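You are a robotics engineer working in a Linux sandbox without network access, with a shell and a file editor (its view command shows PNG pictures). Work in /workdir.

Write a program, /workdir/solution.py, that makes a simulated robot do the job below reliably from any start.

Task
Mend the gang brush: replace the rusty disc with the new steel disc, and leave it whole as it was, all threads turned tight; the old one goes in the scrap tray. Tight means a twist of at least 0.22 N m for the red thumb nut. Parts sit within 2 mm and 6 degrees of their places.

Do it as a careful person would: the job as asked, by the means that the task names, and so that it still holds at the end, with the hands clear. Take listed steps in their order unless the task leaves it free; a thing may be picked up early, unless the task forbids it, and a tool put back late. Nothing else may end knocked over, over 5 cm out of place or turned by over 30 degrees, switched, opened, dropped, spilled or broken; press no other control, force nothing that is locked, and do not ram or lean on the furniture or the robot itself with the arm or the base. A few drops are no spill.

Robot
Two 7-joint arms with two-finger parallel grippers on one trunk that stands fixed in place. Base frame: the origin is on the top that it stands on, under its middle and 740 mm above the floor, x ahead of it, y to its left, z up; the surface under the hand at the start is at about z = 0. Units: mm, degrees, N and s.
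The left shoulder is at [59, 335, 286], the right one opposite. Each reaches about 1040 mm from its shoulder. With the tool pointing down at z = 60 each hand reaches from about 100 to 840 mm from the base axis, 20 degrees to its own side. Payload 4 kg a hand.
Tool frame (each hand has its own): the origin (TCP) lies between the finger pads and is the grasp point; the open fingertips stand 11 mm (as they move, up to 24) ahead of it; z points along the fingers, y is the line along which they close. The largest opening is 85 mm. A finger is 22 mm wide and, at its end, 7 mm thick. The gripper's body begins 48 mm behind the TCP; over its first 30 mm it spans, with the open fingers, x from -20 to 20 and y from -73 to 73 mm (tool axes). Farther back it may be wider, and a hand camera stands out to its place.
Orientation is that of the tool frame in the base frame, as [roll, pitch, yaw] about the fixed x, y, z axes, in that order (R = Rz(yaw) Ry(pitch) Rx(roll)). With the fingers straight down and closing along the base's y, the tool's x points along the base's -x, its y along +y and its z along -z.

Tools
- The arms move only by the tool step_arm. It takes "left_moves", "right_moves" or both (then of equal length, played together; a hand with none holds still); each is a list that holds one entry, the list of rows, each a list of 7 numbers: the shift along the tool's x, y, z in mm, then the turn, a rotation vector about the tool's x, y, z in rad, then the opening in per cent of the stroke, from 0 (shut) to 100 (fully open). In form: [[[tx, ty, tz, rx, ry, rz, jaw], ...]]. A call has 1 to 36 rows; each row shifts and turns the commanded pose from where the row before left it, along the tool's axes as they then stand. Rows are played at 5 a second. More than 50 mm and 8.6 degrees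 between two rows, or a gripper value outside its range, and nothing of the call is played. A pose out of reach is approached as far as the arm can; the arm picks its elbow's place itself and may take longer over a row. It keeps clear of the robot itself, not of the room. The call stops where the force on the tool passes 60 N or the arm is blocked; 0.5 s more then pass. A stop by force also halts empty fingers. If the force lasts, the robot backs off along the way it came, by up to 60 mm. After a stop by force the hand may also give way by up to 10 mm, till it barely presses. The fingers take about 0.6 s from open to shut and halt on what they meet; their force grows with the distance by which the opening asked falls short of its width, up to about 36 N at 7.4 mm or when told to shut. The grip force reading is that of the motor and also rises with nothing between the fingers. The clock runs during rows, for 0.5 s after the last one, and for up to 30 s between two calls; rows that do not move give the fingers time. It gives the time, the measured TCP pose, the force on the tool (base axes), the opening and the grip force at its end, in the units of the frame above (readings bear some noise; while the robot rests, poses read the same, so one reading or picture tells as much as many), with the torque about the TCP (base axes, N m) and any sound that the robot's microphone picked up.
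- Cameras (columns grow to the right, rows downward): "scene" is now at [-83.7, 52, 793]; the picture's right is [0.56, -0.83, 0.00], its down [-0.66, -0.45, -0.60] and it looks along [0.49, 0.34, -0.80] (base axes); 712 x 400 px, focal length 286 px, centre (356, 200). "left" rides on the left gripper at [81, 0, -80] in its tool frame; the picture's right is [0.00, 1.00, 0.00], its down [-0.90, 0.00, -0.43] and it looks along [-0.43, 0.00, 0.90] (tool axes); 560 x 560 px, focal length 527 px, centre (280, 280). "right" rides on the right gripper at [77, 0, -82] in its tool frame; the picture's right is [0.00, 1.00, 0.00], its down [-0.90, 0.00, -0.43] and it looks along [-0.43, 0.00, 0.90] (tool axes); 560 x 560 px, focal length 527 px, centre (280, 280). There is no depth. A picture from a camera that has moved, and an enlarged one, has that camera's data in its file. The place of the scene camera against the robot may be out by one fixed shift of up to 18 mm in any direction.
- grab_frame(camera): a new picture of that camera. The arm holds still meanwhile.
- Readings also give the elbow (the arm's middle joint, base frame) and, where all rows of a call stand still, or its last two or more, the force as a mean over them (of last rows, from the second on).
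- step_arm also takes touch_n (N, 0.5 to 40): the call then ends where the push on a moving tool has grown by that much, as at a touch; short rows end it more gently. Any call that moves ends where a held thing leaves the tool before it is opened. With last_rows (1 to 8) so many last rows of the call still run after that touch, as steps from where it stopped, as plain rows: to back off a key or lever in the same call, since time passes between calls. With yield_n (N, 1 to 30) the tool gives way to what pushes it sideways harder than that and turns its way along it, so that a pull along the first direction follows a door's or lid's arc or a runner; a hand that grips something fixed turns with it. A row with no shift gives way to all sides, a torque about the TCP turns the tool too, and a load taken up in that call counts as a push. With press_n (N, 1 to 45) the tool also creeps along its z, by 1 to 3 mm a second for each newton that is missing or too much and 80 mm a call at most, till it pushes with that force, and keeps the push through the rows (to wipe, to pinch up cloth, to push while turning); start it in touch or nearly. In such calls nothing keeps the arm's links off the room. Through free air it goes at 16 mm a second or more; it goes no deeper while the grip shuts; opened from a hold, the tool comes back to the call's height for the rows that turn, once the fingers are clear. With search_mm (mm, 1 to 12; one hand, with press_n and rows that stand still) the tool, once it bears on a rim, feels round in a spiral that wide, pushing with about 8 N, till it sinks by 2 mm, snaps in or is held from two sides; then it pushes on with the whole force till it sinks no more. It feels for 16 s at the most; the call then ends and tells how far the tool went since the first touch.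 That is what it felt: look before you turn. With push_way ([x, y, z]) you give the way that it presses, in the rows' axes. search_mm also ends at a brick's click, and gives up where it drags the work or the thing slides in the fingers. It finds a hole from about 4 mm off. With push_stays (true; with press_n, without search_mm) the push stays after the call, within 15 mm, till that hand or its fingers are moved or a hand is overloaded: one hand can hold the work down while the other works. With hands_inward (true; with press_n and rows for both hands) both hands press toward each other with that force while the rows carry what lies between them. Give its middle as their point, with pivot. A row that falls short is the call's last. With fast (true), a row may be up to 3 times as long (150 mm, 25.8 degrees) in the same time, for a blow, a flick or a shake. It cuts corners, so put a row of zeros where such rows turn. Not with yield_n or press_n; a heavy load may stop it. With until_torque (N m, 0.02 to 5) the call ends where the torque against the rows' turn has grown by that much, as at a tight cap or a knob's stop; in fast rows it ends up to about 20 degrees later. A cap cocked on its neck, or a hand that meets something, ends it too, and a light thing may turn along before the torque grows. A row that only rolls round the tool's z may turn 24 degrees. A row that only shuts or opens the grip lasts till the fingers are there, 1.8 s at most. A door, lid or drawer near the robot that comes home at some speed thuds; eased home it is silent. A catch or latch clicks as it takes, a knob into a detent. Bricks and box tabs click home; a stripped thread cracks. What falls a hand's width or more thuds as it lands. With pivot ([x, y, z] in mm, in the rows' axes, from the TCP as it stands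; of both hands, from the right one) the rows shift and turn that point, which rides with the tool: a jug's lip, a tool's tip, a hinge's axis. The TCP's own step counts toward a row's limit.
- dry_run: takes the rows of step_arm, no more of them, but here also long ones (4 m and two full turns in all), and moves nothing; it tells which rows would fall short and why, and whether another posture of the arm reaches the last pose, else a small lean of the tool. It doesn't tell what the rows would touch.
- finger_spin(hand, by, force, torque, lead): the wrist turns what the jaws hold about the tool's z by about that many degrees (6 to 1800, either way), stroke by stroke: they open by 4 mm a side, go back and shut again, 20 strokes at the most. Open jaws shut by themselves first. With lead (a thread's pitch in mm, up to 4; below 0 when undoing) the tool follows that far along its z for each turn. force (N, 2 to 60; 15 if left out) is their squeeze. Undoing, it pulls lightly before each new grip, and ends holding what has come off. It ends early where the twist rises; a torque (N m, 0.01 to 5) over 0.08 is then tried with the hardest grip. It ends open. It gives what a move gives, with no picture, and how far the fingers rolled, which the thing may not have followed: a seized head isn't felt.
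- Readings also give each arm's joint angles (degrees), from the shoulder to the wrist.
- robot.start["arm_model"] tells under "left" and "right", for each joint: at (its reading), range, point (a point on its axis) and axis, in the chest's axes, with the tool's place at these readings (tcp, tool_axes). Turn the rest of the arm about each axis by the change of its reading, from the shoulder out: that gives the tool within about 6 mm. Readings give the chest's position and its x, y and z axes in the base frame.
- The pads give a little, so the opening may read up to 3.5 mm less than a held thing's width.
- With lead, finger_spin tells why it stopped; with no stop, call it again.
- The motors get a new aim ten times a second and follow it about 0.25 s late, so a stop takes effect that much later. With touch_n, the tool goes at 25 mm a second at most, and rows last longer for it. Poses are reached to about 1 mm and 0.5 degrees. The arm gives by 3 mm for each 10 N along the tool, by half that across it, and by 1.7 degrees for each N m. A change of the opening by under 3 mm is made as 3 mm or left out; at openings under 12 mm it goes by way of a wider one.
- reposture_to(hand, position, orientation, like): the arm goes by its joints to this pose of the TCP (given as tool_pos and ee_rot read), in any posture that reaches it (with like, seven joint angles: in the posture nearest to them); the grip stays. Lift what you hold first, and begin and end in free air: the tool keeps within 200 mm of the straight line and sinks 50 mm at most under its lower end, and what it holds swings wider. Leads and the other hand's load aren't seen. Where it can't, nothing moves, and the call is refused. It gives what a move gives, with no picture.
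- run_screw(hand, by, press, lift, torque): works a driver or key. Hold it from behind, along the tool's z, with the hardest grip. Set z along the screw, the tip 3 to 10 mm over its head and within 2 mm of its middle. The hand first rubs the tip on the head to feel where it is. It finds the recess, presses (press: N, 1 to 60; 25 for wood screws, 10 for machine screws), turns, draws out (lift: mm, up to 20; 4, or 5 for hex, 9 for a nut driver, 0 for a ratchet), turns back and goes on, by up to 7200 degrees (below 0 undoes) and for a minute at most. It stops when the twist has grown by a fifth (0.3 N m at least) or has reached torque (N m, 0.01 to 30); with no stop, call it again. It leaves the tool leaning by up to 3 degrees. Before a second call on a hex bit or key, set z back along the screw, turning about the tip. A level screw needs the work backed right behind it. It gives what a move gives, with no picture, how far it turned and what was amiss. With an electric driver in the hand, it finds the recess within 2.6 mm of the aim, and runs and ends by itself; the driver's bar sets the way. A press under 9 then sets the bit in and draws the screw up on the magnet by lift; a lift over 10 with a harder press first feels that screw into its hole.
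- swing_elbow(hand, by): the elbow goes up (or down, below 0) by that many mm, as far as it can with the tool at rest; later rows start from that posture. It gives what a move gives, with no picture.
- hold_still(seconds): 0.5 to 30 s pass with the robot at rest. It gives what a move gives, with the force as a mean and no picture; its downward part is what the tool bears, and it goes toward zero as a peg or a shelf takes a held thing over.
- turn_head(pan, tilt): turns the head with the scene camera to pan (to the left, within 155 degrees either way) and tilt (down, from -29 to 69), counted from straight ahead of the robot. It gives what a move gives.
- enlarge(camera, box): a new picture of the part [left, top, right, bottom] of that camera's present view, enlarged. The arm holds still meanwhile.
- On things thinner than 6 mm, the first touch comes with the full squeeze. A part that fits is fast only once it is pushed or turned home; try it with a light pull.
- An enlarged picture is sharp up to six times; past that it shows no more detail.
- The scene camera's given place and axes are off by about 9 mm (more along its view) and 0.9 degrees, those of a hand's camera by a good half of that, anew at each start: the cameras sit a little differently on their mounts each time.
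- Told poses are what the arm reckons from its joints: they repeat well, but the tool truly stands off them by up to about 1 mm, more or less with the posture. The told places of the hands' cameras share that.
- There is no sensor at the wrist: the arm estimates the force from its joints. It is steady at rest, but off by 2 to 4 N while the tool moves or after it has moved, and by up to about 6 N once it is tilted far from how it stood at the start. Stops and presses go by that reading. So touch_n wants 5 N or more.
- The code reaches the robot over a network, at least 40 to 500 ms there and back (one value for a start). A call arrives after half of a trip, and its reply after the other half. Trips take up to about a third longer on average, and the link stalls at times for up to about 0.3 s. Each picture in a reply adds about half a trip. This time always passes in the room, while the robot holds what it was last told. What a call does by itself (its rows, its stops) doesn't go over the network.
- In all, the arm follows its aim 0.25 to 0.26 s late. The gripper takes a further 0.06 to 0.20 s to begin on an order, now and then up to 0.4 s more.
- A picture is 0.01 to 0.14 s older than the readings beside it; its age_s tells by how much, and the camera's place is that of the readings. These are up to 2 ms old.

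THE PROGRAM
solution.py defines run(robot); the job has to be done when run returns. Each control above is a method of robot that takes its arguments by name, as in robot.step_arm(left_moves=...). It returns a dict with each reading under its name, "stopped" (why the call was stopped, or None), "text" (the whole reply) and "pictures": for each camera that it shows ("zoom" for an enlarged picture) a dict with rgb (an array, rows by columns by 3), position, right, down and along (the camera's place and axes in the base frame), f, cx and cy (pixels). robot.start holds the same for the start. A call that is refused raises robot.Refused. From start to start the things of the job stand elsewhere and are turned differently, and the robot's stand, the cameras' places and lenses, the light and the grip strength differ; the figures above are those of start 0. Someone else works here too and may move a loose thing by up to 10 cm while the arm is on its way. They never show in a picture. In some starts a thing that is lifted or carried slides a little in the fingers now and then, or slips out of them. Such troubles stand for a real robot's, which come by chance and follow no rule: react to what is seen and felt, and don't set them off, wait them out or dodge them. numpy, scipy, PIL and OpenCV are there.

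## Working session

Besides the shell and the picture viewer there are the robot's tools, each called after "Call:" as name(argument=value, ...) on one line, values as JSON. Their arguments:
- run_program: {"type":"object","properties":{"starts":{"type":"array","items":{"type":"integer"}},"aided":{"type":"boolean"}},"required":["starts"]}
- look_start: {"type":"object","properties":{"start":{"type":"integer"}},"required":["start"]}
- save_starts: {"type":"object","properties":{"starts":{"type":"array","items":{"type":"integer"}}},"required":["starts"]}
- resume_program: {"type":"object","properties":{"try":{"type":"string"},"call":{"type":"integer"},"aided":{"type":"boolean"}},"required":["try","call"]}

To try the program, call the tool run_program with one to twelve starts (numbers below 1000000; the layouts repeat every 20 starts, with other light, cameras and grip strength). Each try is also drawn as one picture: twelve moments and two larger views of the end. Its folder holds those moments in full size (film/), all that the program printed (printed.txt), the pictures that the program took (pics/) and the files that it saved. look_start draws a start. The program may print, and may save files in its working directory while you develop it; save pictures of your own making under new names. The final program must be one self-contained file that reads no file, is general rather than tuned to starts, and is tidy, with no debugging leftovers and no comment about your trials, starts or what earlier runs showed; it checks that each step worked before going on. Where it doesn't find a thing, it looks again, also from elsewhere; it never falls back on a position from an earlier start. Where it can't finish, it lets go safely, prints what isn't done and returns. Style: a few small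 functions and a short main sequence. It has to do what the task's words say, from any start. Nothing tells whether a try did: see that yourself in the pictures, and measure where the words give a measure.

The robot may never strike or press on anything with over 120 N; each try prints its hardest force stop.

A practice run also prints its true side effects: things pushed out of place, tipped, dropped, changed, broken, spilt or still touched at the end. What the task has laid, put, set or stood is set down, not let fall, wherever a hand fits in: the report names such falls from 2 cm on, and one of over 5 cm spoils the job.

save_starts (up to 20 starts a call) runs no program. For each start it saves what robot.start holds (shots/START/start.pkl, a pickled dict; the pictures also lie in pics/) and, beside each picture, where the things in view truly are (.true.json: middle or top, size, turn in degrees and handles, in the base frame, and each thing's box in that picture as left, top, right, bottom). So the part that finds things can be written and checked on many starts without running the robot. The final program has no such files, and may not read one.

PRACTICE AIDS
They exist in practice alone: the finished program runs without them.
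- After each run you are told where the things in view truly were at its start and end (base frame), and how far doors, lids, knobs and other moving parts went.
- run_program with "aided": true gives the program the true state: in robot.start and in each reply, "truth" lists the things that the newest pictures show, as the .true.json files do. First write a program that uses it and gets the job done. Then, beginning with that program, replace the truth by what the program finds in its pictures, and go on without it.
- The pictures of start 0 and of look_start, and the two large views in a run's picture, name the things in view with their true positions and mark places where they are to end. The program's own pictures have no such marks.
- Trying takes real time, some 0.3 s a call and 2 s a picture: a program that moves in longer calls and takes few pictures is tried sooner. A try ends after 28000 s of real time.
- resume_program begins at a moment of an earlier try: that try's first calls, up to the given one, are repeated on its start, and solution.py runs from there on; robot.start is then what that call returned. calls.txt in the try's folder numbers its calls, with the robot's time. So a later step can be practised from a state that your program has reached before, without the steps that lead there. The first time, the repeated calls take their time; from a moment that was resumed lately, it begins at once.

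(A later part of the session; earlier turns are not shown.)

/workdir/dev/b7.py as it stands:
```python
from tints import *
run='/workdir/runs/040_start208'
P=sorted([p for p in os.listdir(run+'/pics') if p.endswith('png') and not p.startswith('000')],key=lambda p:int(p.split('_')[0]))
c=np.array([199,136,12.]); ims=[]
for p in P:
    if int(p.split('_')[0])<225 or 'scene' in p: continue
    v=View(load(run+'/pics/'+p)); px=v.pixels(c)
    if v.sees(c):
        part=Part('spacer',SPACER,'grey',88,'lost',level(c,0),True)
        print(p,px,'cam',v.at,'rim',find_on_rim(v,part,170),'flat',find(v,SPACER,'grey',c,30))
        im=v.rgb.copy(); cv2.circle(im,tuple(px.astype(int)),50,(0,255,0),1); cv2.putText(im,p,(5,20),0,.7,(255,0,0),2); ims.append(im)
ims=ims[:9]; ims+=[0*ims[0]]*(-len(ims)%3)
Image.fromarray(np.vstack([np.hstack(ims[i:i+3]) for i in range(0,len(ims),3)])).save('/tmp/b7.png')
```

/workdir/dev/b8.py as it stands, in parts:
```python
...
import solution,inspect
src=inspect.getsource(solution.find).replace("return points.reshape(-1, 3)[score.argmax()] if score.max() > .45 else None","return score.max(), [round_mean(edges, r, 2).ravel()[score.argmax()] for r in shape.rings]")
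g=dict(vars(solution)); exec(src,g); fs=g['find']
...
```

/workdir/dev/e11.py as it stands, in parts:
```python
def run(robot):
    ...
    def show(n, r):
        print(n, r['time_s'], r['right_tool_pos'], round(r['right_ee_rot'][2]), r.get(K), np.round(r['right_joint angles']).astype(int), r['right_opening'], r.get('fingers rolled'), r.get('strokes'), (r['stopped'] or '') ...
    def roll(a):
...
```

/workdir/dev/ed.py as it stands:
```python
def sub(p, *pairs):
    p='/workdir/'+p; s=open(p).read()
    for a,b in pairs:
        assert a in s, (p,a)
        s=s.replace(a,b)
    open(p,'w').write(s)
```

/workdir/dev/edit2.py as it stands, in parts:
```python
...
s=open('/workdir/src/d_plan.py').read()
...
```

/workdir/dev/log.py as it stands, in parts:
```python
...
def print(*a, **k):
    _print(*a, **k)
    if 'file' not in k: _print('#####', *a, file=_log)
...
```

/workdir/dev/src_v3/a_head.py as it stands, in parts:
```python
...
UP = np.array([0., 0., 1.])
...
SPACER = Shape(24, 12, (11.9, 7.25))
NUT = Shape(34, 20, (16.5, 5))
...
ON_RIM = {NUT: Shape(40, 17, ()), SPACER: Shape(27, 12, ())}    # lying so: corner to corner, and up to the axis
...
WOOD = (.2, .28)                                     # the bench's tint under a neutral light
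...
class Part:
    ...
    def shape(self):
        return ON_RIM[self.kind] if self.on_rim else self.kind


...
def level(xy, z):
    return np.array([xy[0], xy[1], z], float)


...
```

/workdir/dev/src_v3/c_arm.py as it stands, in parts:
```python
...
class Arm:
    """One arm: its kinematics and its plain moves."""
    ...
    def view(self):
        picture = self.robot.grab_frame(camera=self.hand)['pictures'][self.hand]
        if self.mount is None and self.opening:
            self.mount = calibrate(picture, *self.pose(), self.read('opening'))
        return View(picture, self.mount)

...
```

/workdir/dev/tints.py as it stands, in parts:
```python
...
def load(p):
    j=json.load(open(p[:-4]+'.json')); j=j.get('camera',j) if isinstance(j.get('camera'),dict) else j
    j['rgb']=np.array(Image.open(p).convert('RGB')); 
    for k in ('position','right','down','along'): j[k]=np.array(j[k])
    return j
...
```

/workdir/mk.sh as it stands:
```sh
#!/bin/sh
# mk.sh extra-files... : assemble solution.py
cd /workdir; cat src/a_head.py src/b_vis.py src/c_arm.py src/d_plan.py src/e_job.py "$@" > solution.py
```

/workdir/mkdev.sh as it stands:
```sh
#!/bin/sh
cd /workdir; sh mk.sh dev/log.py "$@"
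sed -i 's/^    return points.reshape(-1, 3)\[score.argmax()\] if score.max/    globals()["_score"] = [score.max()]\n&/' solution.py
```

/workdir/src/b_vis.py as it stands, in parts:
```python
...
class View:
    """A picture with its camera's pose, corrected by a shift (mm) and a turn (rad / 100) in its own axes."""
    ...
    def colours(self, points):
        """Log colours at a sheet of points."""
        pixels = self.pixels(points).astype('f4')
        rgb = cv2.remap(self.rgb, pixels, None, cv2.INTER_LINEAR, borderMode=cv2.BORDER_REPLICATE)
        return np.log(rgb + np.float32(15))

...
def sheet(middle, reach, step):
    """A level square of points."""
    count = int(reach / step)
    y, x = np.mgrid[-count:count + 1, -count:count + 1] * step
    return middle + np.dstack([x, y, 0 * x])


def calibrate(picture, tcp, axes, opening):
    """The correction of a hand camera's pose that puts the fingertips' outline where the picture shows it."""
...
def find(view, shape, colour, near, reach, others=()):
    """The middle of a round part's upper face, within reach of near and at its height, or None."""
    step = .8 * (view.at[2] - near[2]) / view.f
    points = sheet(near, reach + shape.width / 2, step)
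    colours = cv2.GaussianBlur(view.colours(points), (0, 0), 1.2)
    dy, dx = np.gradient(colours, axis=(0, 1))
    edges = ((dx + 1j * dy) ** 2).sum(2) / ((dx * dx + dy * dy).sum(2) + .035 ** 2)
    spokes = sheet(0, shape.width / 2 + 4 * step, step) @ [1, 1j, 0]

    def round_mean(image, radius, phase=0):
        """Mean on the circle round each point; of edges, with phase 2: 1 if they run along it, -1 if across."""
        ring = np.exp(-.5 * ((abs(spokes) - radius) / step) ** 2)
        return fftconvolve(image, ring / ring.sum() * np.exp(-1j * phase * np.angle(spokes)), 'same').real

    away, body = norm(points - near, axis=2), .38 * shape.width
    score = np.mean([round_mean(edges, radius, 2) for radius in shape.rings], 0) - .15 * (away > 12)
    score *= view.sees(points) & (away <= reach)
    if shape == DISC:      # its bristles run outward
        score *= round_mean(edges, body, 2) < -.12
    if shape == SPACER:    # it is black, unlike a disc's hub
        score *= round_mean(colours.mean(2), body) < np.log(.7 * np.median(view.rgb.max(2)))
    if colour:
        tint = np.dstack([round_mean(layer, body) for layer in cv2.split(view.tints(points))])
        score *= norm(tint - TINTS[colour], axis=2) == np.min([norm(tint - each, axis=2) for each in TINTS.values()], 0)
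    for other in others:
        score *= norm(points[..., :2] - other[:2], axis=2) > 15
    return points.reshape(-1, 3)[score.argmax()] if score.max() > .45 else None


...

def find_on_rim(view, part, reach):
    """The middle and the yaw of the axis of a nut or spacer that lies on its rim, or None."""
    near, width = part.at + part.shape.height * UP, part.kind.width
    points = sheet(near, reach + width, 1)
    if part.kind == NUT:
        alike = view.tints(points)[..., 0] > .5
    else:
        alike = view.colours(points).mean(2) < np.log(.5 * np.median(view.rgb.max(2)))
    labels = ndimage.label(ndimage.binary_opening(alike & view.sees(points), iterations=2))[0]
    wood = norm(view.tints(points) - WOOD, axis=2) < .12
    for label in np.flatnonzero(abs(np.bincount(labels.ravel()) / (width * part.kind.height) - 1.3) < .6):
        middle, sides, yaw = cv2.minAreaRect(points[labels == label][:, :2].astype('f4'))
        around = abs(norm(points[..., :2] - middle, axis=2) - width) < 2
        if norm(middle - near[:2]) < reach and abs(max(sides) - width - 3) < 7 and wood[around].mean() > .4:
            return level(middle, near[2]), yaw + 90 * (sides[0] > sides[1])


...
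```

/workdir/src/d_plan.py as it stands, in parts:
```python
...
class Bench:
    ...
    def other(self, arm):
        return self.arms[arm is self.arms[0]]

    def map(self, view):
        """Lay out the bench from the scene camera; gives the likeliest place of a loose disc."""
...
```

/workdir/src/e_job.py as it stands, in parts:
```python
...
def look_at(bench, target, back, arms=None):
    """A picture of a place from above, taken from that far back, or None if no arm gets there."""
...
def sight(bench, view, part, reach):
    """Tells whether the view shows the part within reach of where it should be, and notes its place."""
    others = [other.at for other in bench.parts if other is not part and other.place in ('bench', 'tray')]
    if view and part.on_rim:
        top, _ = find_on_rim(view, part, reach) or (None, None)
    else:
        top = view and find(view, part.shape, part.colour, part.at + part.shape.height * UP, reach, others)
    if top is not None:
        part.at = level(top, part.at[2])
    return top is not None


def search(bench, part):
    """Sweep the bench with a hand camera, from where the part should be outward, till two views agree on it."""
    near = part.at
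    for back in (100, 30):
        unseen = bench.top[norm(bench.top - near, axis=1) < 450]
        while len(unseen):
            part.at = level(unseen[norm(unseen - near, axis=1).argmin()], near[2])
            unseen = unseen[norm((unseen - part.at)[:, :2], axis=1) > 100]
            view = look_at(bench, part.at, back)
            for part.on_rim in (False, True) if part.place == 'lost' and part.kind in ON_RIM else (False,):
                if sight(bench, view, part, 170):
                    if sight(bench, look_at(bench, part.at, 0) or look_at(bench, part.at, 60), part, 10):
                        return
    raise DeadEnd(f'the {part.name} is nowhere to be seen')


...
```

View /tmp/b8.png

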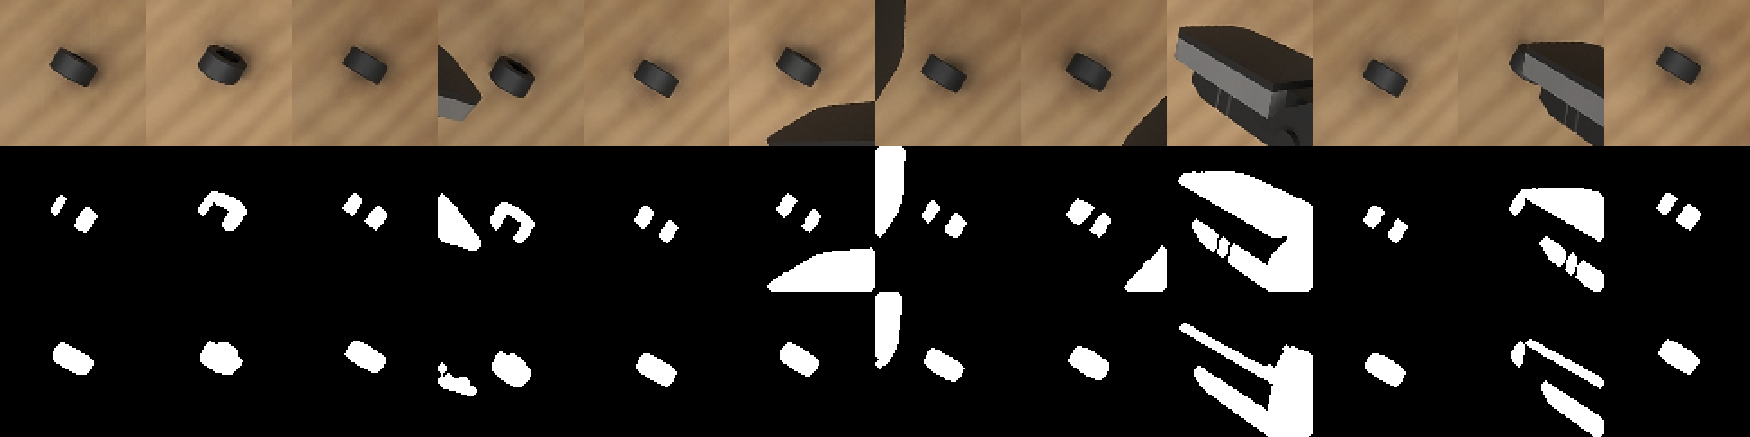

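```bash
cd /workdir/dev && python - <<'EOF'
from ed import sub
sub('src/b_vis.py',('''    points = sheet(near, reach + width, 1)
    if part.kind == NUT:
        alike = view.tints(points)[..., 0] > .5
    else:
        alike = view.colours(points).mean(2) < np.log(.5 * np.median(view.rgb.max(2)))
''','''    points = sheet(near, reach + width, 1)
    tints = view.tints(points)
    if part.kind == NUT:
        alike = tints[..., 0] > .5
    else:    # dark, or at least grey where it shines
        alike = view.colours(points).mean(2) + tints.sum(2) < np.log(.8 * np.median(view.rgb.max(2)))
'''),('''    wood = norm(view.tints(points) - WOOD, axis=2) < .12
    for label''','''    wood = norm(tints - WOOD, axis=2) < .12
    for label'''),
('''    if shape == SPACER:    # it is black, unlike a disc's hub
        score *= round_mean(colours.mean(2), body) < np.log(.7 * np.median(view.rgb.max(2)))
''','''    if shape == SPACER:    # it is black, unlike a disc's hub, and rounder than when it lies on its rim
        score *= (score > .6) & (round_mean(colours.mean(2), body) < np.log(.7 * np.median(view.rgb.max(2))))
'''))
EOF
cd .. && sh mk.sh && cd dev && python b7.py; cat > b9.py <<'EOF'
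from tints import *
from multiprocessing import Pool
# false on-rim spacers in pictures of runs where none lay on its rim
def one(run):
    out=[]
    for p in sorted(glob.glob(run+'/pics/*t.png'))[2::3]:
        v=View(load(p))
        if v.at[2]>400 or v.at[2]<250 or v.axes[2,2]>-.8: continue
        c=v.at+v.axes[:,2]*(v.at[2]/-v.axes[2,2]); part=Part('spacer',SPACER,'grey',88,'lost',level(c,0),True)
        r=find_on_rim(v,part,170)
        if r:
            flat=find(v,SPACER,'grey',r[0],10)
            out.append((p,r[0].round(),flat is not None))
    return out
if __name__=='__main__':
    R=[r for r in sorted(glob.glob('/workdir/runs/040_*')+glob.glob('/workdir/runs/039_*')) if '208' not in r]
    O=[x for o in Pool(2).map(one,R) for x in o]; print(len(O),'of which flat spacers',sum(x[2] for x in O))
    tiles=[]
    for p,c,f in O:
        if not f:
            print(p[14:],c); v=View(load(p)); tiles.append((np.exp(v.colours(sheet(c,40,.5)))-15).clip(0,255).astype('u1'))
    tiles=tiles[:40]; tiles+=[0*tiles[0]]*(-len(tiles)%8)
    Image.fromarray(np.vstack([np.hstack(tiles[i:i+8]) for i in range(0,len(tiles),8)])).save('/tmp/b9.png')
EOF
python b9.py
```

```text
286_right.png [ 271.04  356.08] cam [ 328.90  239.10  261.30] rim None flat None
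333_right.png [ 254.51  245.87] cam [ 288.80  150.20  291.10] rim (array([ 199.10,  132.80,   12.00]), 116.56505012512207) flat None
335_right.png [ 432.62  264.75] cam [ 303.10   84.80  290.90] rim (array([ 201.00,  131.50,   12.00]), 116.56505012512207) flat None
337_right.png [ 282.36  415.02] cam [ 199.40  135.00  291.70] rim (array([ 199.60,  131.16,   12.00]), 120.9637565612793) flat None
342_right.png [ 160.60  349.84] cam [ 213.10   66.30  291.10] rim (array([ 199.80,  137.90,   12.00]), 116.56505012512207) flat None
344_right.png [ 276.81  415.04] cam [ 199.00  136.20  291.10] rim (array([ 198.92,  138.62,   12.00]), 123.6900634765625) flat None
348_right.png [ 361.80  417.91] cam [ 183.10   96.50  291.60] rim (array([ 197.58,  131.88,   12.00]), 123.69006729125977) flat None
351_right.png [ 183.65  424.54] cam [ 243.40  157.30  291.10] rim (array([ 197.26,  135.56,   12.00]), 120.96375465393066) flat None
353_right.png [ 339.54  471.09] cam [ 159.70  144.50  291.40] rim (array([ 196.21,  135.26,   12.00]), 119.74488258361816) flat None
356_right.png [ 453.88  430.37] cam [ 206.90   48.10  291.00] rim None flat None
360_right.png [  96.87  440.97] cam [ 292.90  131.90  291.60] rim None flat None
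363_right.png [  18.79  352.04] cam [215.70  -4.30 291.40] rim (array([ 201.52,  136.08,   12.00]), 119.74488067626953) flat None
366_right.png [ 278.67  414.30] cam [ 199.60  135.10  291.10] rim (array([ 199.13,  138.15,   12.00]), 119.74488258361816) flat None
473_right.png [ 291.96  387.27] cam [ 194.90  121.30  291.00] rim (array([ 196.74,  136.21,   12.00]), 119.74488258361816) flat None
477_right.png [ 442.41  366.04] cam [ 238.50   54.80  291.00] rim None flat None
480_right.png [ 315.62  200.41] cam [ 319.10  135.00  291.20] rim (array([ 201.00,  133.00,   12.00]), 116.56505012512207) flat None
482_right.png [ 280.30  414.32] cam [ 199.90  135.30  291.20] rim (array([ 200.19,  131.51,   12.00]), 120.9637565612793) flat None
486_right.png [  61.32  374.49] cam [ 238.00  245.40  291.60] rim None flat None
490_right.png [  86.94  541.17] cam [ 138.90  230.60  291.50] rim None flat None
499_right.png [  24.29  509.32] cam [ 315.20  201.40  291.70] rim None flat None
502_right.png [   2.42  495.44] cam [ 282.20   20.20  291.30] rim None flat None
534_right.png [ 79.27  36.93] cam [ 63.40 -85.40 290.60] rim None flat None
81 of which flat spacers 53
039_start185/pics/308_right.png [ 28.00  49.00  12.00]
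039_start185/pics/384_right.png [ 148.00   81.00   12.00]
039_start185/pics/532_right.png [ 123.00  254.00   12.00]
039_start189/pics/476_right.png [ 230.00  303.00   12.00]
039_start194/pics/349_right.png [ 136.00  272.00   12.00]
039_start194/pics/423_right.png [-50.00 213.00  12.00]
039_start194/pics/498_right.png [  35.00  218.00   12.00]
039_start195/pics/374_right.png [  65.00  156.00   12.00]
039_start195/pics/419_right.png [ -7.00 211.00  12.00]
039_start195/pics/435_right.png [  67.00  153.00   12.00]
039_start195/pics/505_right.png [ -7.00 211.00  12.00]
040_start200/pics/376_left.png [ 107.00  201.00   12.00]
040_start200/pics/392_left.png [ 107.00  200.00   12.00]
040_start200/pics/444_left.png [ 232.00  305.00   12.00]
040_start201/pics/294_right.png [ 214.00  266.00   12.00]
040_start201/pics/508_right.png [ 221.00  257.00   12.00]
040_start202/pics/025_left.png [ 208.00  421.00   12.00]
040_start202/pics/328_left.png [ 461.00  437.00   12.00]
040_start203/pics/256_left.png [ 358.00  406.00   12.00]
040_start203/pics/508_left.png [ 358.00  405.00   12.00]
040_start205/pics/462_right.png [ 154.00  229.00   12.00]
040_start206/pics/342_right.png [  21.00  175.00   12.00]
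040_start206/pics/406_right.png [  21.00  173.00   12.00]
040_start206/pics/426_right.png [  21.00  173.00   12.00]
040_start206/pics/432_right.png [  22.00  173.00   12.00]
040_start207/pics/299_right.png [  31.00  257.00   12.00]
040_start207/pics/314_right.png [  31.00  258.00   12.00]
040_start207/pics/358_right.png [  31.00  258.00   12.00]
```

View /tmp/b9.png

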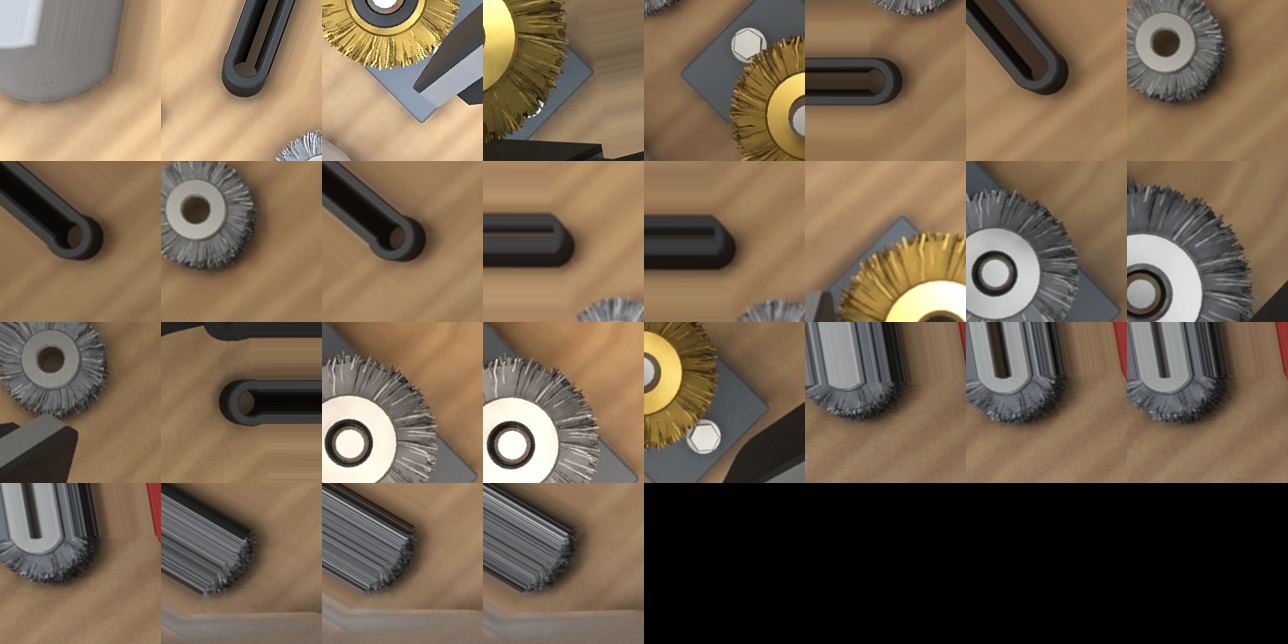

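```bash
cd /workdir/dev && cat > b10.py <<'EOF'
from tints import *
from multiprocessing import Pool
import pickle
def blobs(view,part,reach):
    near, width = part.at + part.shape.height * UP, part.kind.width
    points = sheet(near, reach + width, 1); tints = view.tints(points)
    alike = tints[..., 0] > .5 if part.kind == NUT else view.colours(points).mean(2) + tints.sum(2) < np.log(.8 * np.median(view.rgb.max(2)))
    sees=view.sees(points)
    labels = ndimage.label(ndimage.binary_opening(alike & sees, iterations=2))[0]
    wood = (norm(tints - WOOD, axis=2) < .12)
    for label in np.flatnonzero(abs(np.bincount(labels.ravel()) / (width * part.kind.height) - 1.3) < .6):
        m=labels==label
        middle, sides, yaw = cv2.minAreaRect(points[m][:, :2].astype('f4'))
        around = abs(norm(points[..., :2] - middle, axis=2) - width) < 2
        halo=ndimage.binary_dilation(m,iterations=7)&~ndimage.binary_dilation(m,iterations=4)
        core=norm(points[..., :2] - middle, axis=2)<4
        if norm(middle - near[:2]) < reach and abs(max(sides) - width - 3) < 7 and wood[around].mean() > .4:
            yield np.array([*middle,max(sides),min(sides),m.sum()/(sides[0]+1)/(sides[1]+1),wood[around].mean(),wood[halo].mean(),sees[halo].mean(),m[core].mean(),norm(view.at[:2]-middle)])
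def one(a):
    run,kind,step=a; out=[]
    for p in sorted(glob.glob(run+'/pics/*t.png'))[2::step]:
        v=View(load(p))
        if v.at[2]>400 or v.at[2]<150 or v.axes[2,2]>-.6: continue
        c=v.at+v.axes[:,2]*(v.at[2]/-v.axes[2,2]); part=Part('x',kind,'grey' if kind==SPACER else 'red',88,'lost',level(c,0),True)
        for f in blobs(v,part,170):
            flat=find(v,kind,part.colour,level(f[:2],kind.height),10) is not None
            out.append((p[14:],kind==NUT,flat,f))
    return out
if __name__=='__main__':
    R=[(r,SPACER,3) for r in sorted(glob.glob('/workdir/runs/040_*')+glob.glob('/workdir/runs/039_*')) if '208' not in r]+[('/workdir/runs/040_start208',SPACER,1)]
    R+=[('/workdir/runs/'+r,NUT,1) for r in ('030_start111','033_start111','036_start167')]
    O=[x for o in Pool(2).map(one,R,1) for x in o]; pickle.dump(O,open('/tmp/b10.pkl','wb'))
    print('x y long short fill around halo seen core oblique')
    true=[x for x in O if '208' in x[0][:13] and norm(x[3][:2]-[199,136])<9]
    for x in true: print('TRUE',x[0][-14:],x[3])
    F=np.array([x[3] for x in O if x[2] and not x[1]]); print('flat',len(F)); print(np.percentile(F,[0,10,50,90,100],axis=0))
    for x in O:
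        if not x[1] and not x[2] and not any(x is t for t in true) and x[3][7]==1: print('false',x[0][4:],x[3])
    for x in O:
        if x[1] and not x[2]: print('nut',x[0][:12],x[0][-14:],x[3])
EOF
python b10.py | cut -c1-170
```

```text
x y long short fill around halo seen core oblique
TRUE /333_right.png [ 199.28  132.73   25.04   13.86    0.84    1.00    1.00    1.00    1.00   91.21]
TRUE /335_right.png [ 201.04  131.66   24.18   19.04    0.82    1.00    1.00    1.00    1.00  112.31]
TRUE /337_right.png [ 199.57  131.25   23.53   13.14    0.83    1.00    1.00    1.00    1.00    3.75]
TRUE /342_right.png [ 199.70  138.02   23.71   17.32    0.83    0.92    1.00    1.00    1.00   72.96]
TRUE /344_right.png [ 199.06  138.58   23.57   13.04    0.85    1.00    1.00    1.00    1.00    2.38]
TRUE /348_right.png [ 197.50  131.95   23.50   15.26    0.80    1.00    1.00    1.00    1.00   38.27]
TRUE /351_right.png [ 197.32  135.63   23.84   14.23    0.81    1.00    1.00    1.00    1.00   50.92]
TRUE /353_right.png [ 196.21  135.20   23.67   14.23    0.85    1.00    1.00    1.00    1.00   37.68]
TRUE /363_right.png [ 201.46  136.13   23.81   21.95    0.80    0.90    0.85    0.70    1.00  141.15]
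TRUE /366_right.png [ 199.17  138.15   23.53   13.67    0.81    1.00    1.00    1.00    1.00    3.08]
TRUE /473_right.png [ 196.72  136.15   23.30   14.14    0.82    1.00    1.00    1.00    1.00   14.97]
TRUE /480_right.png [ 201.23  133.07   26.39   15.65    0.83    1.00    1.00    1.00    1.00  117.89]
TRUE /482_right.png [ 200.17  131.49   23.32   12.83    0.86    1.00    1.00    1.00    1.00    3.82]
flat 87
[[-109.09   52.01   21.92   20.04    0.73    0.69    0.68    0.68    0.50    0.38]
 [ -80.54   90.65   22.63   21.97    0.77    0.91    1.00    1.00    0.96    1.96]
 [  92.17  169.52   24.00   23.00    0.79    1.00    1.00    1.00    1.00    6.54]
 [ 224.85  253.18   27.00   23.33    0.81    1.00    1.00    1.00    1.00  135.27]
 [ 490.85  448.37   29.43   24.35    0.82    1.00    1.00    1.00    1.00  180.49]]
false start185/pics/532_right.png [ 122.99  253.66   21.92   17.68    0.51    0.44    0.33    1.00    1.00   44.33]
false start186/pics/476_right.png [ 26.27  43.84  27.61  15.88   0.58   0.49   0.36   1.00   0.96  67.76]
false start194/pics/349_right.png [ 135.99  271.56   27.79   18.98    0.55    0.51    0.23    1.00    0.98   49.58]
false start195/pics/374_right.png [  64.81  156.44   33.31    9.68    0.60    0.65    0.58    1.00    0.78  125.14]
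false start195/pics/435_right.png [  67.11  153.15   33.96    9.78    0.55    0.65    0.58    1.00    0.90  124.89]
false start200/pics/444_left.png [ 232.48  304.90   31.40   10.80    0.57    0.57    0.57    1.00    0.86   53.46]
false start201/pics/294_right.png [ 214.01  266.18   26.63   18.86    0.74    0.41    0.36    1.00    0.98   35.10]
false start201/pics/508_right.png [ 221.27  257.34   28.15   21.66    0.61    0.41    0.36    1.00    0.81   43.83]
false start202/pics/025_left.png [ 207.84  420.62   27.73   11.18    0.62    0.49    0.36    1.00    0.90  114.00]
false start203/pics/256_left.png [ 358.23  406.22   21.92   18.38    0.68    0.44    0.35    1.00    0.90   36.30]
false start203/pics/508_left.png [ 358.18  405.42   20.51   18.38    0.78    0.45    0.34    1.00    0.94   37.76]
false start204/pics/445_right.png [ 119.75  164.09   21.00   21.00    0.80    0.81    1.00    1.00    1.00    2.49]
false start205/pics/462_right.png [ 154.28  229.18   32.78   25.57    0.57    0.41    0.32    1.00    1.00   44.06]
false start208/pics/296_right.png [ 205.09  266.15   25.11   16.97    0.68    0.40    0.34    1.00    1.00   26.11]
nut 030_start111 /381_right.png [ 201.80  201.17   32.76   20.83    0.74    0.51    0.67    0.61    1.00  117.38]
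nut 030_start111 /402_right.png [ 201.72  200.37   32.97   22.78    0.74    0.75    0.67    0.63    1.00  117.56]
nut 030_start111 /427_right.png [ 202.04  201.13   33.19   21.37    0.73    0.50    0.68    0.62    1.00  117.50]
nut 030_start111 /429_right.png [ 201.49  201.17   32.54   21.15    0.74    0.51    0.66    0.62    1.00  117.56]
nut 030_start111 /454_right.png [ 201.66  200.46   33.52   22.42    0.74    0.76    0.67    0.62    1.00  117.66]
nut 030_start111 /456_right.png [ 202.05  200.70   33.18   22.63    0.75    0.74    0.67    0.63    1.00  117.36]
nut 030_start111 /475_right.png [ 201.42  201.35   32.54   20.65    0.73    0.50    0.65    0.62    1.00  117.14]
nut 030_start111 /477_right.png [ 202.12  201.16   32.97   21.23    0.72    0.50    0.67    0.62    1.00  116.86]
nut 030_start111 /502_right.png [ 296.74  152.03   38.31   21.45    0.85    0.64    0.78    1.00    1.00  145.74]
nut 030_start111 s/515_left.png [ 300.86  160.62   35.21   22.77    0.83    0.63    0.75    1.00    1.00   63.07]
nut 030_start111 s/517_left.png [ 298.67  159.22   36.00   34.00    0.82    0.62    0.69    1.00    1.00  151.71]
nut 030_start111 s/519_left.png [ 298.96  160.41   34.12   23.53    0.83    0.65    0.79    1.00    1.00   49.00]
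nut 030_start111 /541_right.png [ 290.17  153.44   41.14   32.65    0.79    0.69    0.84    1.00    1.00  211.83]
nut 030_start111 /549_right.png [ 290.04  160.93   33.93   21.57    0.84    0.68    0.85    1.00    1.00   14.13]
nut 030_start111 /561_right.png [ 291.64  154.92   34.12   23.14    0.84    0.66    0.79    1.00    1.00   46.45]
nut 030_start111 /569_right.png [ 292.03  152.69   35.00   26.47    0.84    0.52    0.60    0.69    1.00  142.39]
nut 030_start111 s/679_left.png [ 299.16  160.35   34.52   26.87    0.83    0.65    0.76    1.00    1.00   78.38]
nut 030_start111 s/681_left.png [ 299.42  163.23   33.93   21.77    0.84    0.68    0.87    1.00    1.00   24.82]
nut 030_start111 s/688_left.png [ 298.61  159.26   39.13   34.36    0.82    0.61    0.64    1.00    1.00  173.79]
nut 030_start111 s/698_left.png [ 302.84  163.82   38.00   34.00    0.81    0.70    0.85    0.97    1.00  174.84]
nut 030_start111 s/712_left.png [ 297.19  159.48   37.46   27.65    0.83    0.59    0.70    0.78    1.00  141.21]
nut 030_start111 s/728_left.png [ 296.93  158.63   39.82   37.95    0.77    0.63    0.71    1.00    1.00  222.96]
nut 030_start111 s/728_left.png [ 315.31  431.00   36.74   34.44    0.61    0.54    0.42    0.69    1.00  127.55]
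nut 033_start111 /529_right.png [ 146.18  214.62   33.52   22.14    0.72    0.88    0.77    0.66    1.00   16.13]
nut 033_start111 /538_right.png [ 148.60  214.49   33.84   28.46    0.84    1.00    1.00    1.00    1.00   84.69]
nut 033_start111 /540_right.png [ 148.77  213.75   33.84   21.19    0.85    1.00    1.00    1.00    1.00   10.45]
nut 033_start111 /542_right.png [ 148.57  213.65   33.84   21.19    0.85    1.00    1.00    1.00    1.00    9.21]
nut 033_start111 /547_right.png [ 151.72  215.39   33.84   21.19    0.85    1.00    1.00    1.00    1.00    6.05]
nut 033_start111 /549_right.png [ 150.86  216.26   33.84   21.82    0.84    0.98    1.00    1.00    1.00    4.39]
nut 033_start111 /562_right.png [ 197.09  193.70   33.70   21.21    0.84    1.00    1.00    1.00    1.00    7.48]
nut 033_start111 /564_right.png [ 197.05  193.22   33.70   21.37    0.83    1.00    1.00    1.00    1.00    8.64]
nut 033_start111 /570_right.png [ 196.91  193.85   35.00   30.00    0.83    1.00    1.00    1.00    1.00   84.11]
nut 033_start111 /572_right.png [ 198.19  193.50   40.20   34.91    0.82    1.00    1.00    1.00    1.00   85.63]
nut 036_start167 /330_right.png [  81.13  194.28   32.65   22.36    0.83    1.00    1.00    1.00    1.00   37.90]
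nut 036_start167 /341_right.png [  83.11  188.50   32.20   27.73    0.85    1.00    1.00    1.00    1.00   90.68]
nut 036_start167 /343_right.png [  80.47  191.58   32.54   20.62    0.83    1.00    1.00    1.00    1.00    6.65]
nut 036_start167 /345_right.png [  80.49  191.63   32.49   20.51    0.83    1.00    1.00    1.00    1.00    7.41]
nut 036_start167 /349_right.png [  79.26  191.24   32.30   20.48    0.83    1.00    1.00    1.00    1.00    9.27]
nut 036_start167 /351_right.png [  79.61  191.84   31.30   20.57    0.83    0.84    1.00    1.00    1.00   10.33]
nut 036_start167 /362_right.png [  66.07  157.83   32.20   20.57    0.84    1.00    1.00    1.00    1.00    8.56]
nut 036_start167 /364_right.png [  65.83  157.74   32.20   20.12    0.85    1.00    1.00    1.00    1.00    7.94]
nut 036_start167 /369_right.png [  71.42  152.78   31.75   27.28    0.83    1.00    1.00    1.00    1.00   73.90]
```

```bash
cd /workdir/dev && python - <<'EOF'
from ed import sub
sub('src/b_vis.py',('''def find_on_rim(view, part, reach):''','''def find_on_rim(view, part, reach, others=()):'''),
('''        middle, sides, yaw = cv2.minAreaRect(points[labels == label][:, :2].astype('f4'))
        around = abs(norm(points[..., :2] - middle, axis=2) - width) < 2
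        if norm(middle - near[:2]) < reach and abs(max(sides) - width - 3) < 7 and wood[around].mean() > .4:
            return level(middle, near[2]), yaw + 90 * (sides[0] > sides[1])
''','''        patch = points[labels == label][:, :2]
        middle, sides, yaw = cv2.minAreaRect(patch.astype('f4'))
        around = abs(norm(points[..., :2] - middle, axis=2) - width) < 2
        fits = abs(max(sides) - width - 3) < 7 and len(patch) > .8 * np.prod(sides) and wood[around].mean() > .46
        if fits and norm(middle - near[:2]) < reach and all(norm(middle - other[:2]) > 15 for other in others):
            return level(middle, near[2]), yaw + 90 * (sides[0] > sides[1])
'''))
sub('src/e_job.py',("find_on_rim(view, part, reach) or","find_on_rim(view, part, reach, others) or"),
('''def search(bench, part):
''','''def make_out(bench, view, part, reach):
    """Like sight, but a lost nut or spacer that does not stand flat is also sought on its rim."""
    for part.on_rim in (False, True) if part.place == 'lost' and part.kind in ON_RIM else (False,):
        if sight(bench, view, part, reach):
            return True
    return False


def search(bench, part):
'''),
('''            view = look_at(bench, part.at, back)
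            for part.on_rim in (False, True) if part.place == 'lost' and part.kind in ON_RIM else (False,):
                if sight(bench, view, part, 170):
                    if sight(bench, look_at(bench, part.at, 0) or look_at(bench, part.at, 60), part, 10):
                        return
''','''            if make_out(bench, look_at(bench, part.at, back), part, 170):
                if make_out(bench, look_at(bench, part.at, 0) or look_at(bench, part.at, 60), part, 10):
                    return
'''))
EOF
cd .. && sh mk.sh && cd dev && python b7.py | cut -c1-170 | head -17; python b9.py; cat > b11.py <<'EOF'
from tints import *
import pickle,solution,inspect
src=inspect.getsource(solution.find).replace("return points.reshape(-1, 3)[score.argmax()] if score.max() > .45 else None","return score.max()").replace("(score > .6) & ","")
g=dict(vars(solution)); exec(src,g); fs=g['find']
O=pickle.load(open('/tmp/b10.pkl','rb'))
def mount(p):
    run=p.split('/pics')[0]; cam=p.split('_')[-1][:-4]; s=pickle.load(open('/workdir/shots/%d/start.pkl'%(int(run.split('start')[1])%20),'rb'))
    pic=load(f'{run}/pics/000_{cam}.png')
    return calibrate(pic,np.array(s[cam+'_tool_pos']),Rotation.from_euler('xyz',s[cam+'_ee_rot'],degrees=True).as_matrix(),85.1)
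M={}
def view(p):
    p='/workdir/runs/'+p; k=(p.split('/pics')[0],p.split('_')[-1])
    if k not in M: M[k]=mount(p)
    return View(load(p),M[k])
print('204/445',fs(view('040_start204/pics/445_right.png'),SPACER,'grey',np.array([120,164,12.]),10))
print('rim spacer',np.round([fs(view(p),SPACER,'grey',level(f[:2],12),10) for p,nut,flat,f in O if '208/' in p and norm(f[:2]-[199,136])<9],2))
print('rim nut',np.round([fs(view(p),NUT,'red',level(f[:2],20),10) for p,nut,flat,f in O if nut and f[3]<25 and f[7]==1],2))
EOF
python b11.py
```

```text
286_right.png [ 271.04  356.08] cam [ 328.90  239.10  261.30] rim None flat None
333_right.png [ 254.51  245.87] cam [ 288.80  150.20  291.10] rim (array([ 199.10,  132.80,   12.00]), 116.56505012512207) flat None
335_right.png [ 432.62  264.75] cam [ 303.10   84.80  290.90] rim (array([ 201.00,  131.50,   12.00]), 116.56505012512207) flat None
337_right.png [ 282.36  415.02] cam [ 199.40  135.00  291.70] rim (array([ 199.60,  131.16,   12.00]), 120.9637565612793) flat None
342_right.png [ 160.60  349.84] cam [ 213.10   66.30  291.10] rim (array([ 199.80,  137.90,   12.00]), 116.56505012512207) flat None
344_right.png [ 276.81  415.04] cam [ 199.00  136.20  291.10] rim (array([ 198.92,  138.62,   12.00]), 123.6900634765625) flat None
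348_right.png [ 361.80  417.91] cam [ 183.10   96.50  291.60] rim (array([ 197.58,  131.88,   12.00]), 123.69006729125977) flat None
351_right.png [ 183.65  424.54] cam [ 243.40  157.30  291.10] rim (array([ 197.26,  135.56,   12.00]), 120.96375465393066) flat None
353_right.png [ 339.54  471.09] cam [ 159.70  144.50  291.40] rim (array([ 196.21,  135.26,   12.00]), 119.74488258361816) flat None
356_right.png [ 453.88  430.37] cam [ 206.90   48.10  291.00] rim None flat None
360_right.png [  96.87  440.97] cam [ 292.90  131.90  291.60] rim None flat None
363_right.png [  18.79  352.04] cam [215.70  -4.30 291.40] rim (array([ 201.52,  136.08,   12.00]), 119.74488067626953) flat None
366_right.png [ 278.67  414.30] cam [ 199.60  135.10  291.10] rim (array([ 199.13,  138.15,   12.00]), 119.74488258361816) flat None
473_right.png [ 291.96  387.27] cam [ 194.90  121.30  291.00] rim (array([ 196.74,  136.21,   12.00]), 119.74488258361816) flat None
477_right.png [ 442.41  366.04] cam [ 238.50   54.80  291.00] rim None flat None
480_right.png [ 315.62  200.41] cam [ 319.10  135.00  291.20] rim (array([ 201.00,  133.00,   12.00]), 116.56505012512207) flat None
482_right.png [ 280.30  414.32] cam [ 199.90  135.30  291.20] rim (array([ 200.19,  131.51,   12.00]), 120.9637565612793) flat None
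57 of which flat spacers 52
039_start185/pics/384_right.png [ 148.00   81.00   12.00]
039_start194/pics/423_right.png [-50.00 213.00  12.00]
039_start195/pics/419_right.png [ -7.00 211.00  12.00]
039_start195/pics/505_right.png [ -7.00 211.00  12.00]
040_start202/pics/328_left.png [ 461.00  437.00   12.00]
204/445 0.5105806306504221
rim spacer [ 0.43  0.48  0.48  0.48  0.46  0.52  0.46  0.51  0.34  0.47  0.49  0.41  0.48]Traceback (most recent call last):
  File "/workdir/dev/b11.py", line 17, in <module>
    print('rim nut',np.round([fs(view(p),NUT,'red',level(f[:2],20),10) for p,nut,flat,f in O if nut and f[3]<25 and f[7]==1],2))
                                 ~~~~^^^
  File "/workdir/dev/b11.py", line 13, in view
    if k not in M: M[k]=mount(p)
                        ~~~~~^^^
  File "/workdir/dev/b11.py", line 8, in mount
    pic=load(f'{run}/pics/000_{cam}.png')
  File "/workdir/dev/tints.py", line 7, in load
    j=json.load(open(p[:-4]+'.json')); j=j.get('camera',j) if isinstance(j.get('camera'),dict) else j
                ~~~~^^^^^^^^^^^^^^^^
FileNotFoundError: [Errno 2] No such file or directory: '/workdir/runs/033_start111/pics/000_right.json'
```

```bash
cd /workdir/dev && sed -i "s|    pic=load(f'{run}/pics/000_{cam}.png')|    pic=load(f'{run}/pics/000_{cam}.png'.replace('033_','030_'))|" b11.py && python b11.py; sed -n 436,462p ../runs/040_start204/calls.txt; python - <<'EOF'
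from tints import *
run='/workdir/runs/040_start204/pics/'
P=[p for p in sorted(os.listdir(run)) if p.endswith('png') and 436<=int(p[:3])<=462]; print(P)
for p in P: print(p,View(load(run+p)).at)
Image.fromarray(np.hstack([load(run+p)['rgb'] for p in P[:4]])).save('/tmp/b11.png')
EOF
```

```text
204/445 0.5105806306504221
rim spacer [ 0.43  0.48  0.48  0.48  0.46  0.52  0.46  0.51  0.34  0.47  0.49  0.41  0.48]
rim nut [ 0.31  0.32  0.31  0.34  0.33  0.36  0.31  0.31  0.32  0.29  0.30  0.30  0.28  0.31  0.31  0.31  0.24  0.32  0.31]
436 958.1 s step_arm
437 961.1 s step_arm
438 962.4 s reposture_to
439 963.3 s step_arm
440 964.7 s step_arm
441 965.0 s grab_frame
442 966.2 s step_arm
443 966.5 s grab_frame
444 970.9 s step_arm
445 972.1 s step_arm
446 973.3 s step_arm
447 973.5 s grab_frame
448 975.6 s reposture_to
449 976.9 s step_arm
450 978.0 s step_arm
451 978.3 s grab_frame
452 980.5 s step_arm
453 980.8 s grab_frame
454 982.1 s step_arm
455 984.9 s step_arm
456 986.8 s step_arm
457 989.8 s step_arm
458 991.5 s reposture_to
459 992.5 s step_arm
460 994.0 s step_arm
461 994.2 s grab_frame
462 998.0 s step_arm
['438_right.png', '443_right.png', '445_right.png', '454_right.png', '458_right.png']
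438_right.png [ 114.70  165.60  290.40]
443_right.png [ 119.80  162.10  290.30]
445_right.png [ 119.90  161.60  182.70]
454_right.png [ 183.30  281.10  270.50]
458_right.png [ 183.60  281.70  290.40]
```

View /tmp/b11.png

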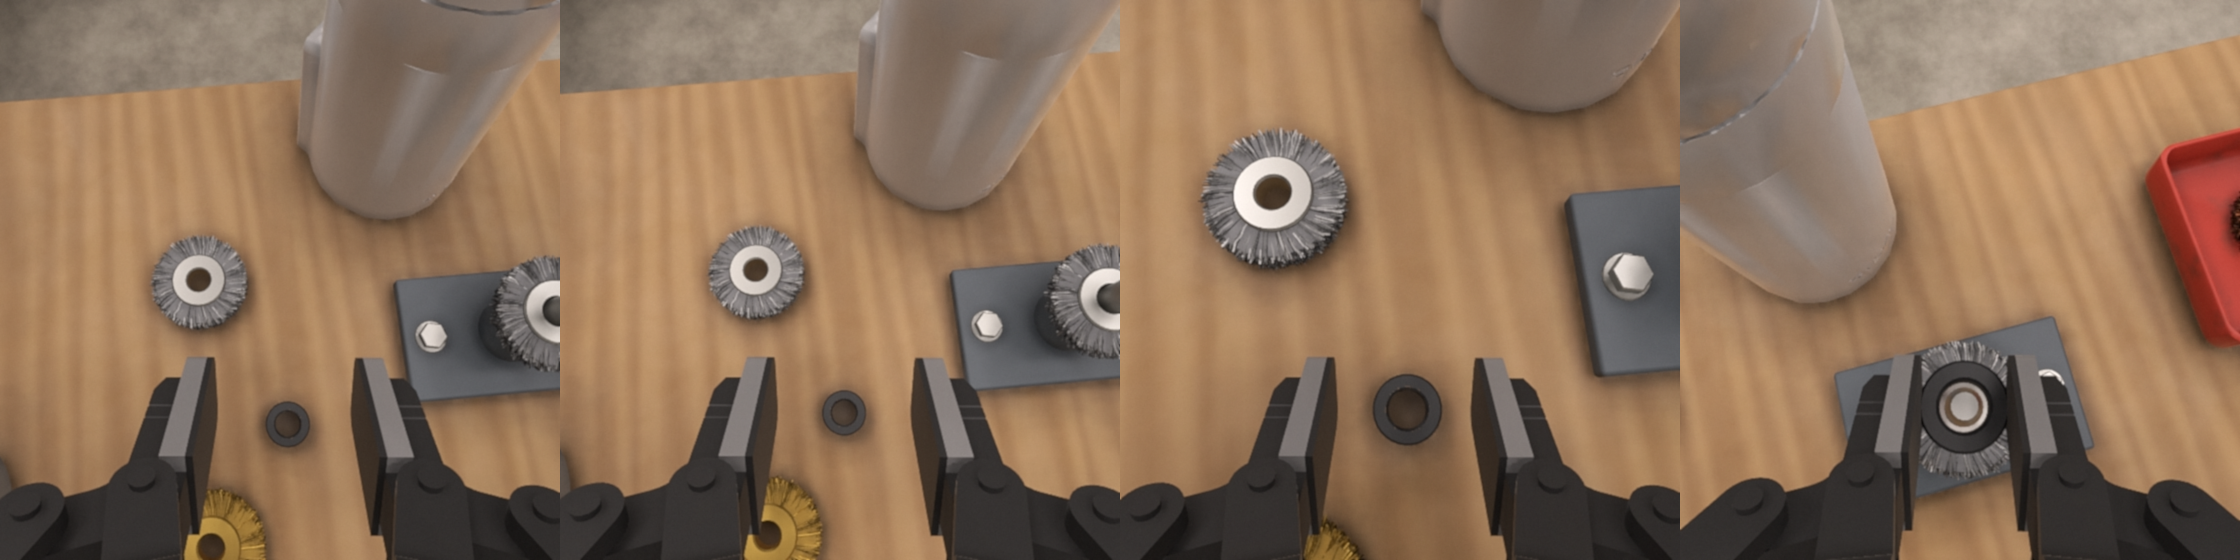

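Call:
save_starts(starts=[204,208])

```text
shots/204: start.pkl, pics/000_scene.true.json, pics/000_right.true.json, pics/000_left.true.json
shots/208: start.pkl, pics/000_scene.true.json, pics/000_right.true.json, pics/000_left.true.json
```

```bash
cd /workdir/dev && cat > b12.py <<'EOF'
from tints import *
import pickle,solution,inspect
src=inspect.getsource(solution.find).replace("return points.reshape(-1, 3)[score.argmax()] if score.max() > .45 else None","return round(score.max(),2),points.reshape(-1, 3)[score.argmax()]").replace("(score > .6) & ","")
g=dict(vars(solution)); exec(src,g); fs=g['find']
class Fake:
    def __init__(s,st): s.start=st
st=pickle.load(open('/workdir/shots/204/start.pkl','rb')); a=Arm(Fake(st),'right'); print(a.mount,st['right_tool_pos'],st['pictures']['right']['f'],pickle.load(open('/workdir/shots/4/start.pkl','rb'))['right_tool_pos'])
run='/workdir/runs/040_start204/pics/'
for n in (438,443,445):
    pic=load(f'{run}{n}_right.png')
    for m in (None,a.mount): print(n,pic['f'],fs(View(pic,m),SPACER,'grey',np.array([120,164,12.]),10))
EOF
python b12.py
```

```text
[ -1.22  -2.43 -13.72   0.06  -0.33  -0.49] [374.9, 26.7, 286.7] 526.9 [373.5, 46.5, 315.2]
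438 526.9 (np.float64(0.83), array([ 120.00,  164.42,   12.00]))
438 526.9 (np.float64(0.86), array([ 119.56,  162.67,   12.00]))
443 526.9 (np.float64(0.84), array([ 120.00,  164.42,   12.00]))
443 526.9 (np.float64(0.87), array([ 119.11,  162.67,   12.00]))
445 526.9 (np.float64(0.51), array([ 119.22,  164.52,   12.00]))
445 526.9 (np.float64(0.9), array([ 119.44,  162.88,   12.00]))
```

```bash
cd /workdir && sh mkdev.sh
```

```text
(no output)
```

Call:
run_program(starts=[208], aided=true)

```text
start 208: the program ran to its end; ended at 1509 s after 678 calls; force stops 0; side effects: none; picture: runs/042_start208/film.png
truly, at the start (base frame, mm): steel disc middle [111.0, 64.0, 6.0], turned -144.0 degrees; brass disc middle [184.0, 283.0, 82.0], turned -135.0 degrees; steel disc middle [184.0, 283.0, 106.0], turned -135.0 degrees; red thumb nut middle [184.0, 283.0, 122.0], turned -135.0 degrees; rusty disc middle [184.0, 283.0, 58.0], turned -135.0 degrees; scrap top [290.0, 460.0, 4.0], turned -135.0 degrees; leaflet middle [462.0, 100.0, 133.0], turned -119.0 degrees; scrap tray middle [290.0, 460.0, 15.0], turned -135.0 degrees; brass impeller middle [559.0, 559.0, 9.0], turned -135.0 degrees; seal carton middle [474.0, 643.0, 10.0], turned -51.0 degrees
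truly, at the end (base frame, mm): steel disc middle [184.0, 283.0, 58.0], turned 156.0 degrees; brass disc middle [184.0, 283.0, 82.0], turned -137.0 degrees; steel disc middle [184.0, 283.0, 106.0], turned -136.0 degrees; red thumb nut middle [184.0, 283.0, 122.0], turned -82.0 degrees; rusty disc middle [290.0, 462.0, 10.0], turned -146.0 degrees; scrap top [290.0, 460.0, 4.0], turned -135.0 degrees
truly, parts that move: brown mailer right inner wall turns from 90 (shut) to 0 (open) degrees: 0 at the start, 0 to 0 on the way, 0 at the end; brown mailer right wall top turns from 90 (shut) to 0 (open) degrees: 0 at the start, 0 to 0 on the way, 0 at the end; brown mailer right outer wall turns from 90 (shut) to 0 (open) degrees: -0 at the start, -0 to -0 on the way, -0 at the end
nut: the fingers do not hold it
nut: reposture_to was refused: it found no way there; nothing moved
The brush is mended.
```

```bash
cd /workdir; cat dev/res1.py; sed -n 305,340p runs/040_start208/calls.txt; ls runs/040_start208/pics | grep png | sed -n 8,34p | tr '\n' ' '
```

```text
import pickle, json
from PIL import Image
def _load(p):
    j=json.load(open(p[:-4]+'.json')); j=j.get('camera',j) if isinstance(j.get('camera'),dict) else j
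    j['rgb']=np.array(Image.open(p).convert('RGB'))
    for k in ('position','right','down','along'): j[k]=np.array(j[k])
    return j
def _bench(robot, start, scene, brush):
    now = robot.start; robot.start = pickle.load(open(f'/workdir/shots/{start}/start.pkl', 'rb'))
    bench = Bench(robot)
    for arm in bench.arms:
        arm.reply = now; arm.aim = arm.pose(); arm.opening = float(arm.read('opening'))
    v = View(_load(scene)); bench.map(v); v.at += level(brush - bench.brush, 0); bench.map(v)
    bench.brush, bench.plate_yaw, bench.tray, bench.tray_yaw = brush, 45, brush + [106, 177, 4], 45
    return bench
def _run(robot):
    bench = _bench(robot, 111, '/workdir/runs/030_start111/pics/012_scene.png', np.array([218.7, 318.4, 0]))
    nut = Part('nut', NUT, 'red', SEATS[-1], 'lost', np.array([280, 180, 0.])); bench.parts = [nut]
    bench.current = Plan(bench.arms[0], None, 0, 40)
    try:
        shift(bench, nut, 'bench')
        print('righted', nut)
    except (Setback, DeadEnd) as why:
        print('Not done', why, nut)
305 754.6 s reposture_to
306 754.8 s grab_frame
307 757.8 s reposture_to
308 758.0 s grab_frame
309 762.0 s reposture_to
310 764.1 s reposture_to
311 764.3 s grab_frame
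312 768.5 s reposture_to
313 770.5 s reposture_to
314 773.8 s reposture_to
315 774.0 s grab_frame
316 778.8 s reposture_to
317 781.7 s reposture_to
318 782.0 s grab_frame
319 785.7 s reposture_to
320 786.0 s grab_frame
321 788.9 s reposture_to
322 791.5 s reposture_to
323 793.6 s reposture_to
324 793.8 s grab_frame
325 798.8 s reposture_to
326 802.3 s reposture_to
327 805.8 s reposture_to
328 807.5 s reposture_to
329 807.7 s grab_frame
330 813.5 s reposture_to
331 813.8 s grab_frame
332 818.6 s reposture_to
333 818.9 s grab_frame
334 822.3 s reposture_to
335 824.3 s reposture_to
336 824.6 s grab_frame
337 827.9 s reposture_to
338 830.0 s reposture_to
339 830.2 s grab_frame
340 833.4 s reposture_to
021_right.png 024_right.png 032_right.png 034_right.png 286_right.png 290_right.png 296_right.png 298_right.png 309_right.png 311_right.png 315_right.png 317_right.png 330_right.png 333_right.png 335_right.png 337_right.png 342_right.png 344_right.png 348_right.png 351_right.png 353_right.png 356_right.png 360_right.png 363_right.png 366_right.png 370_right.png 375_right.png 
```

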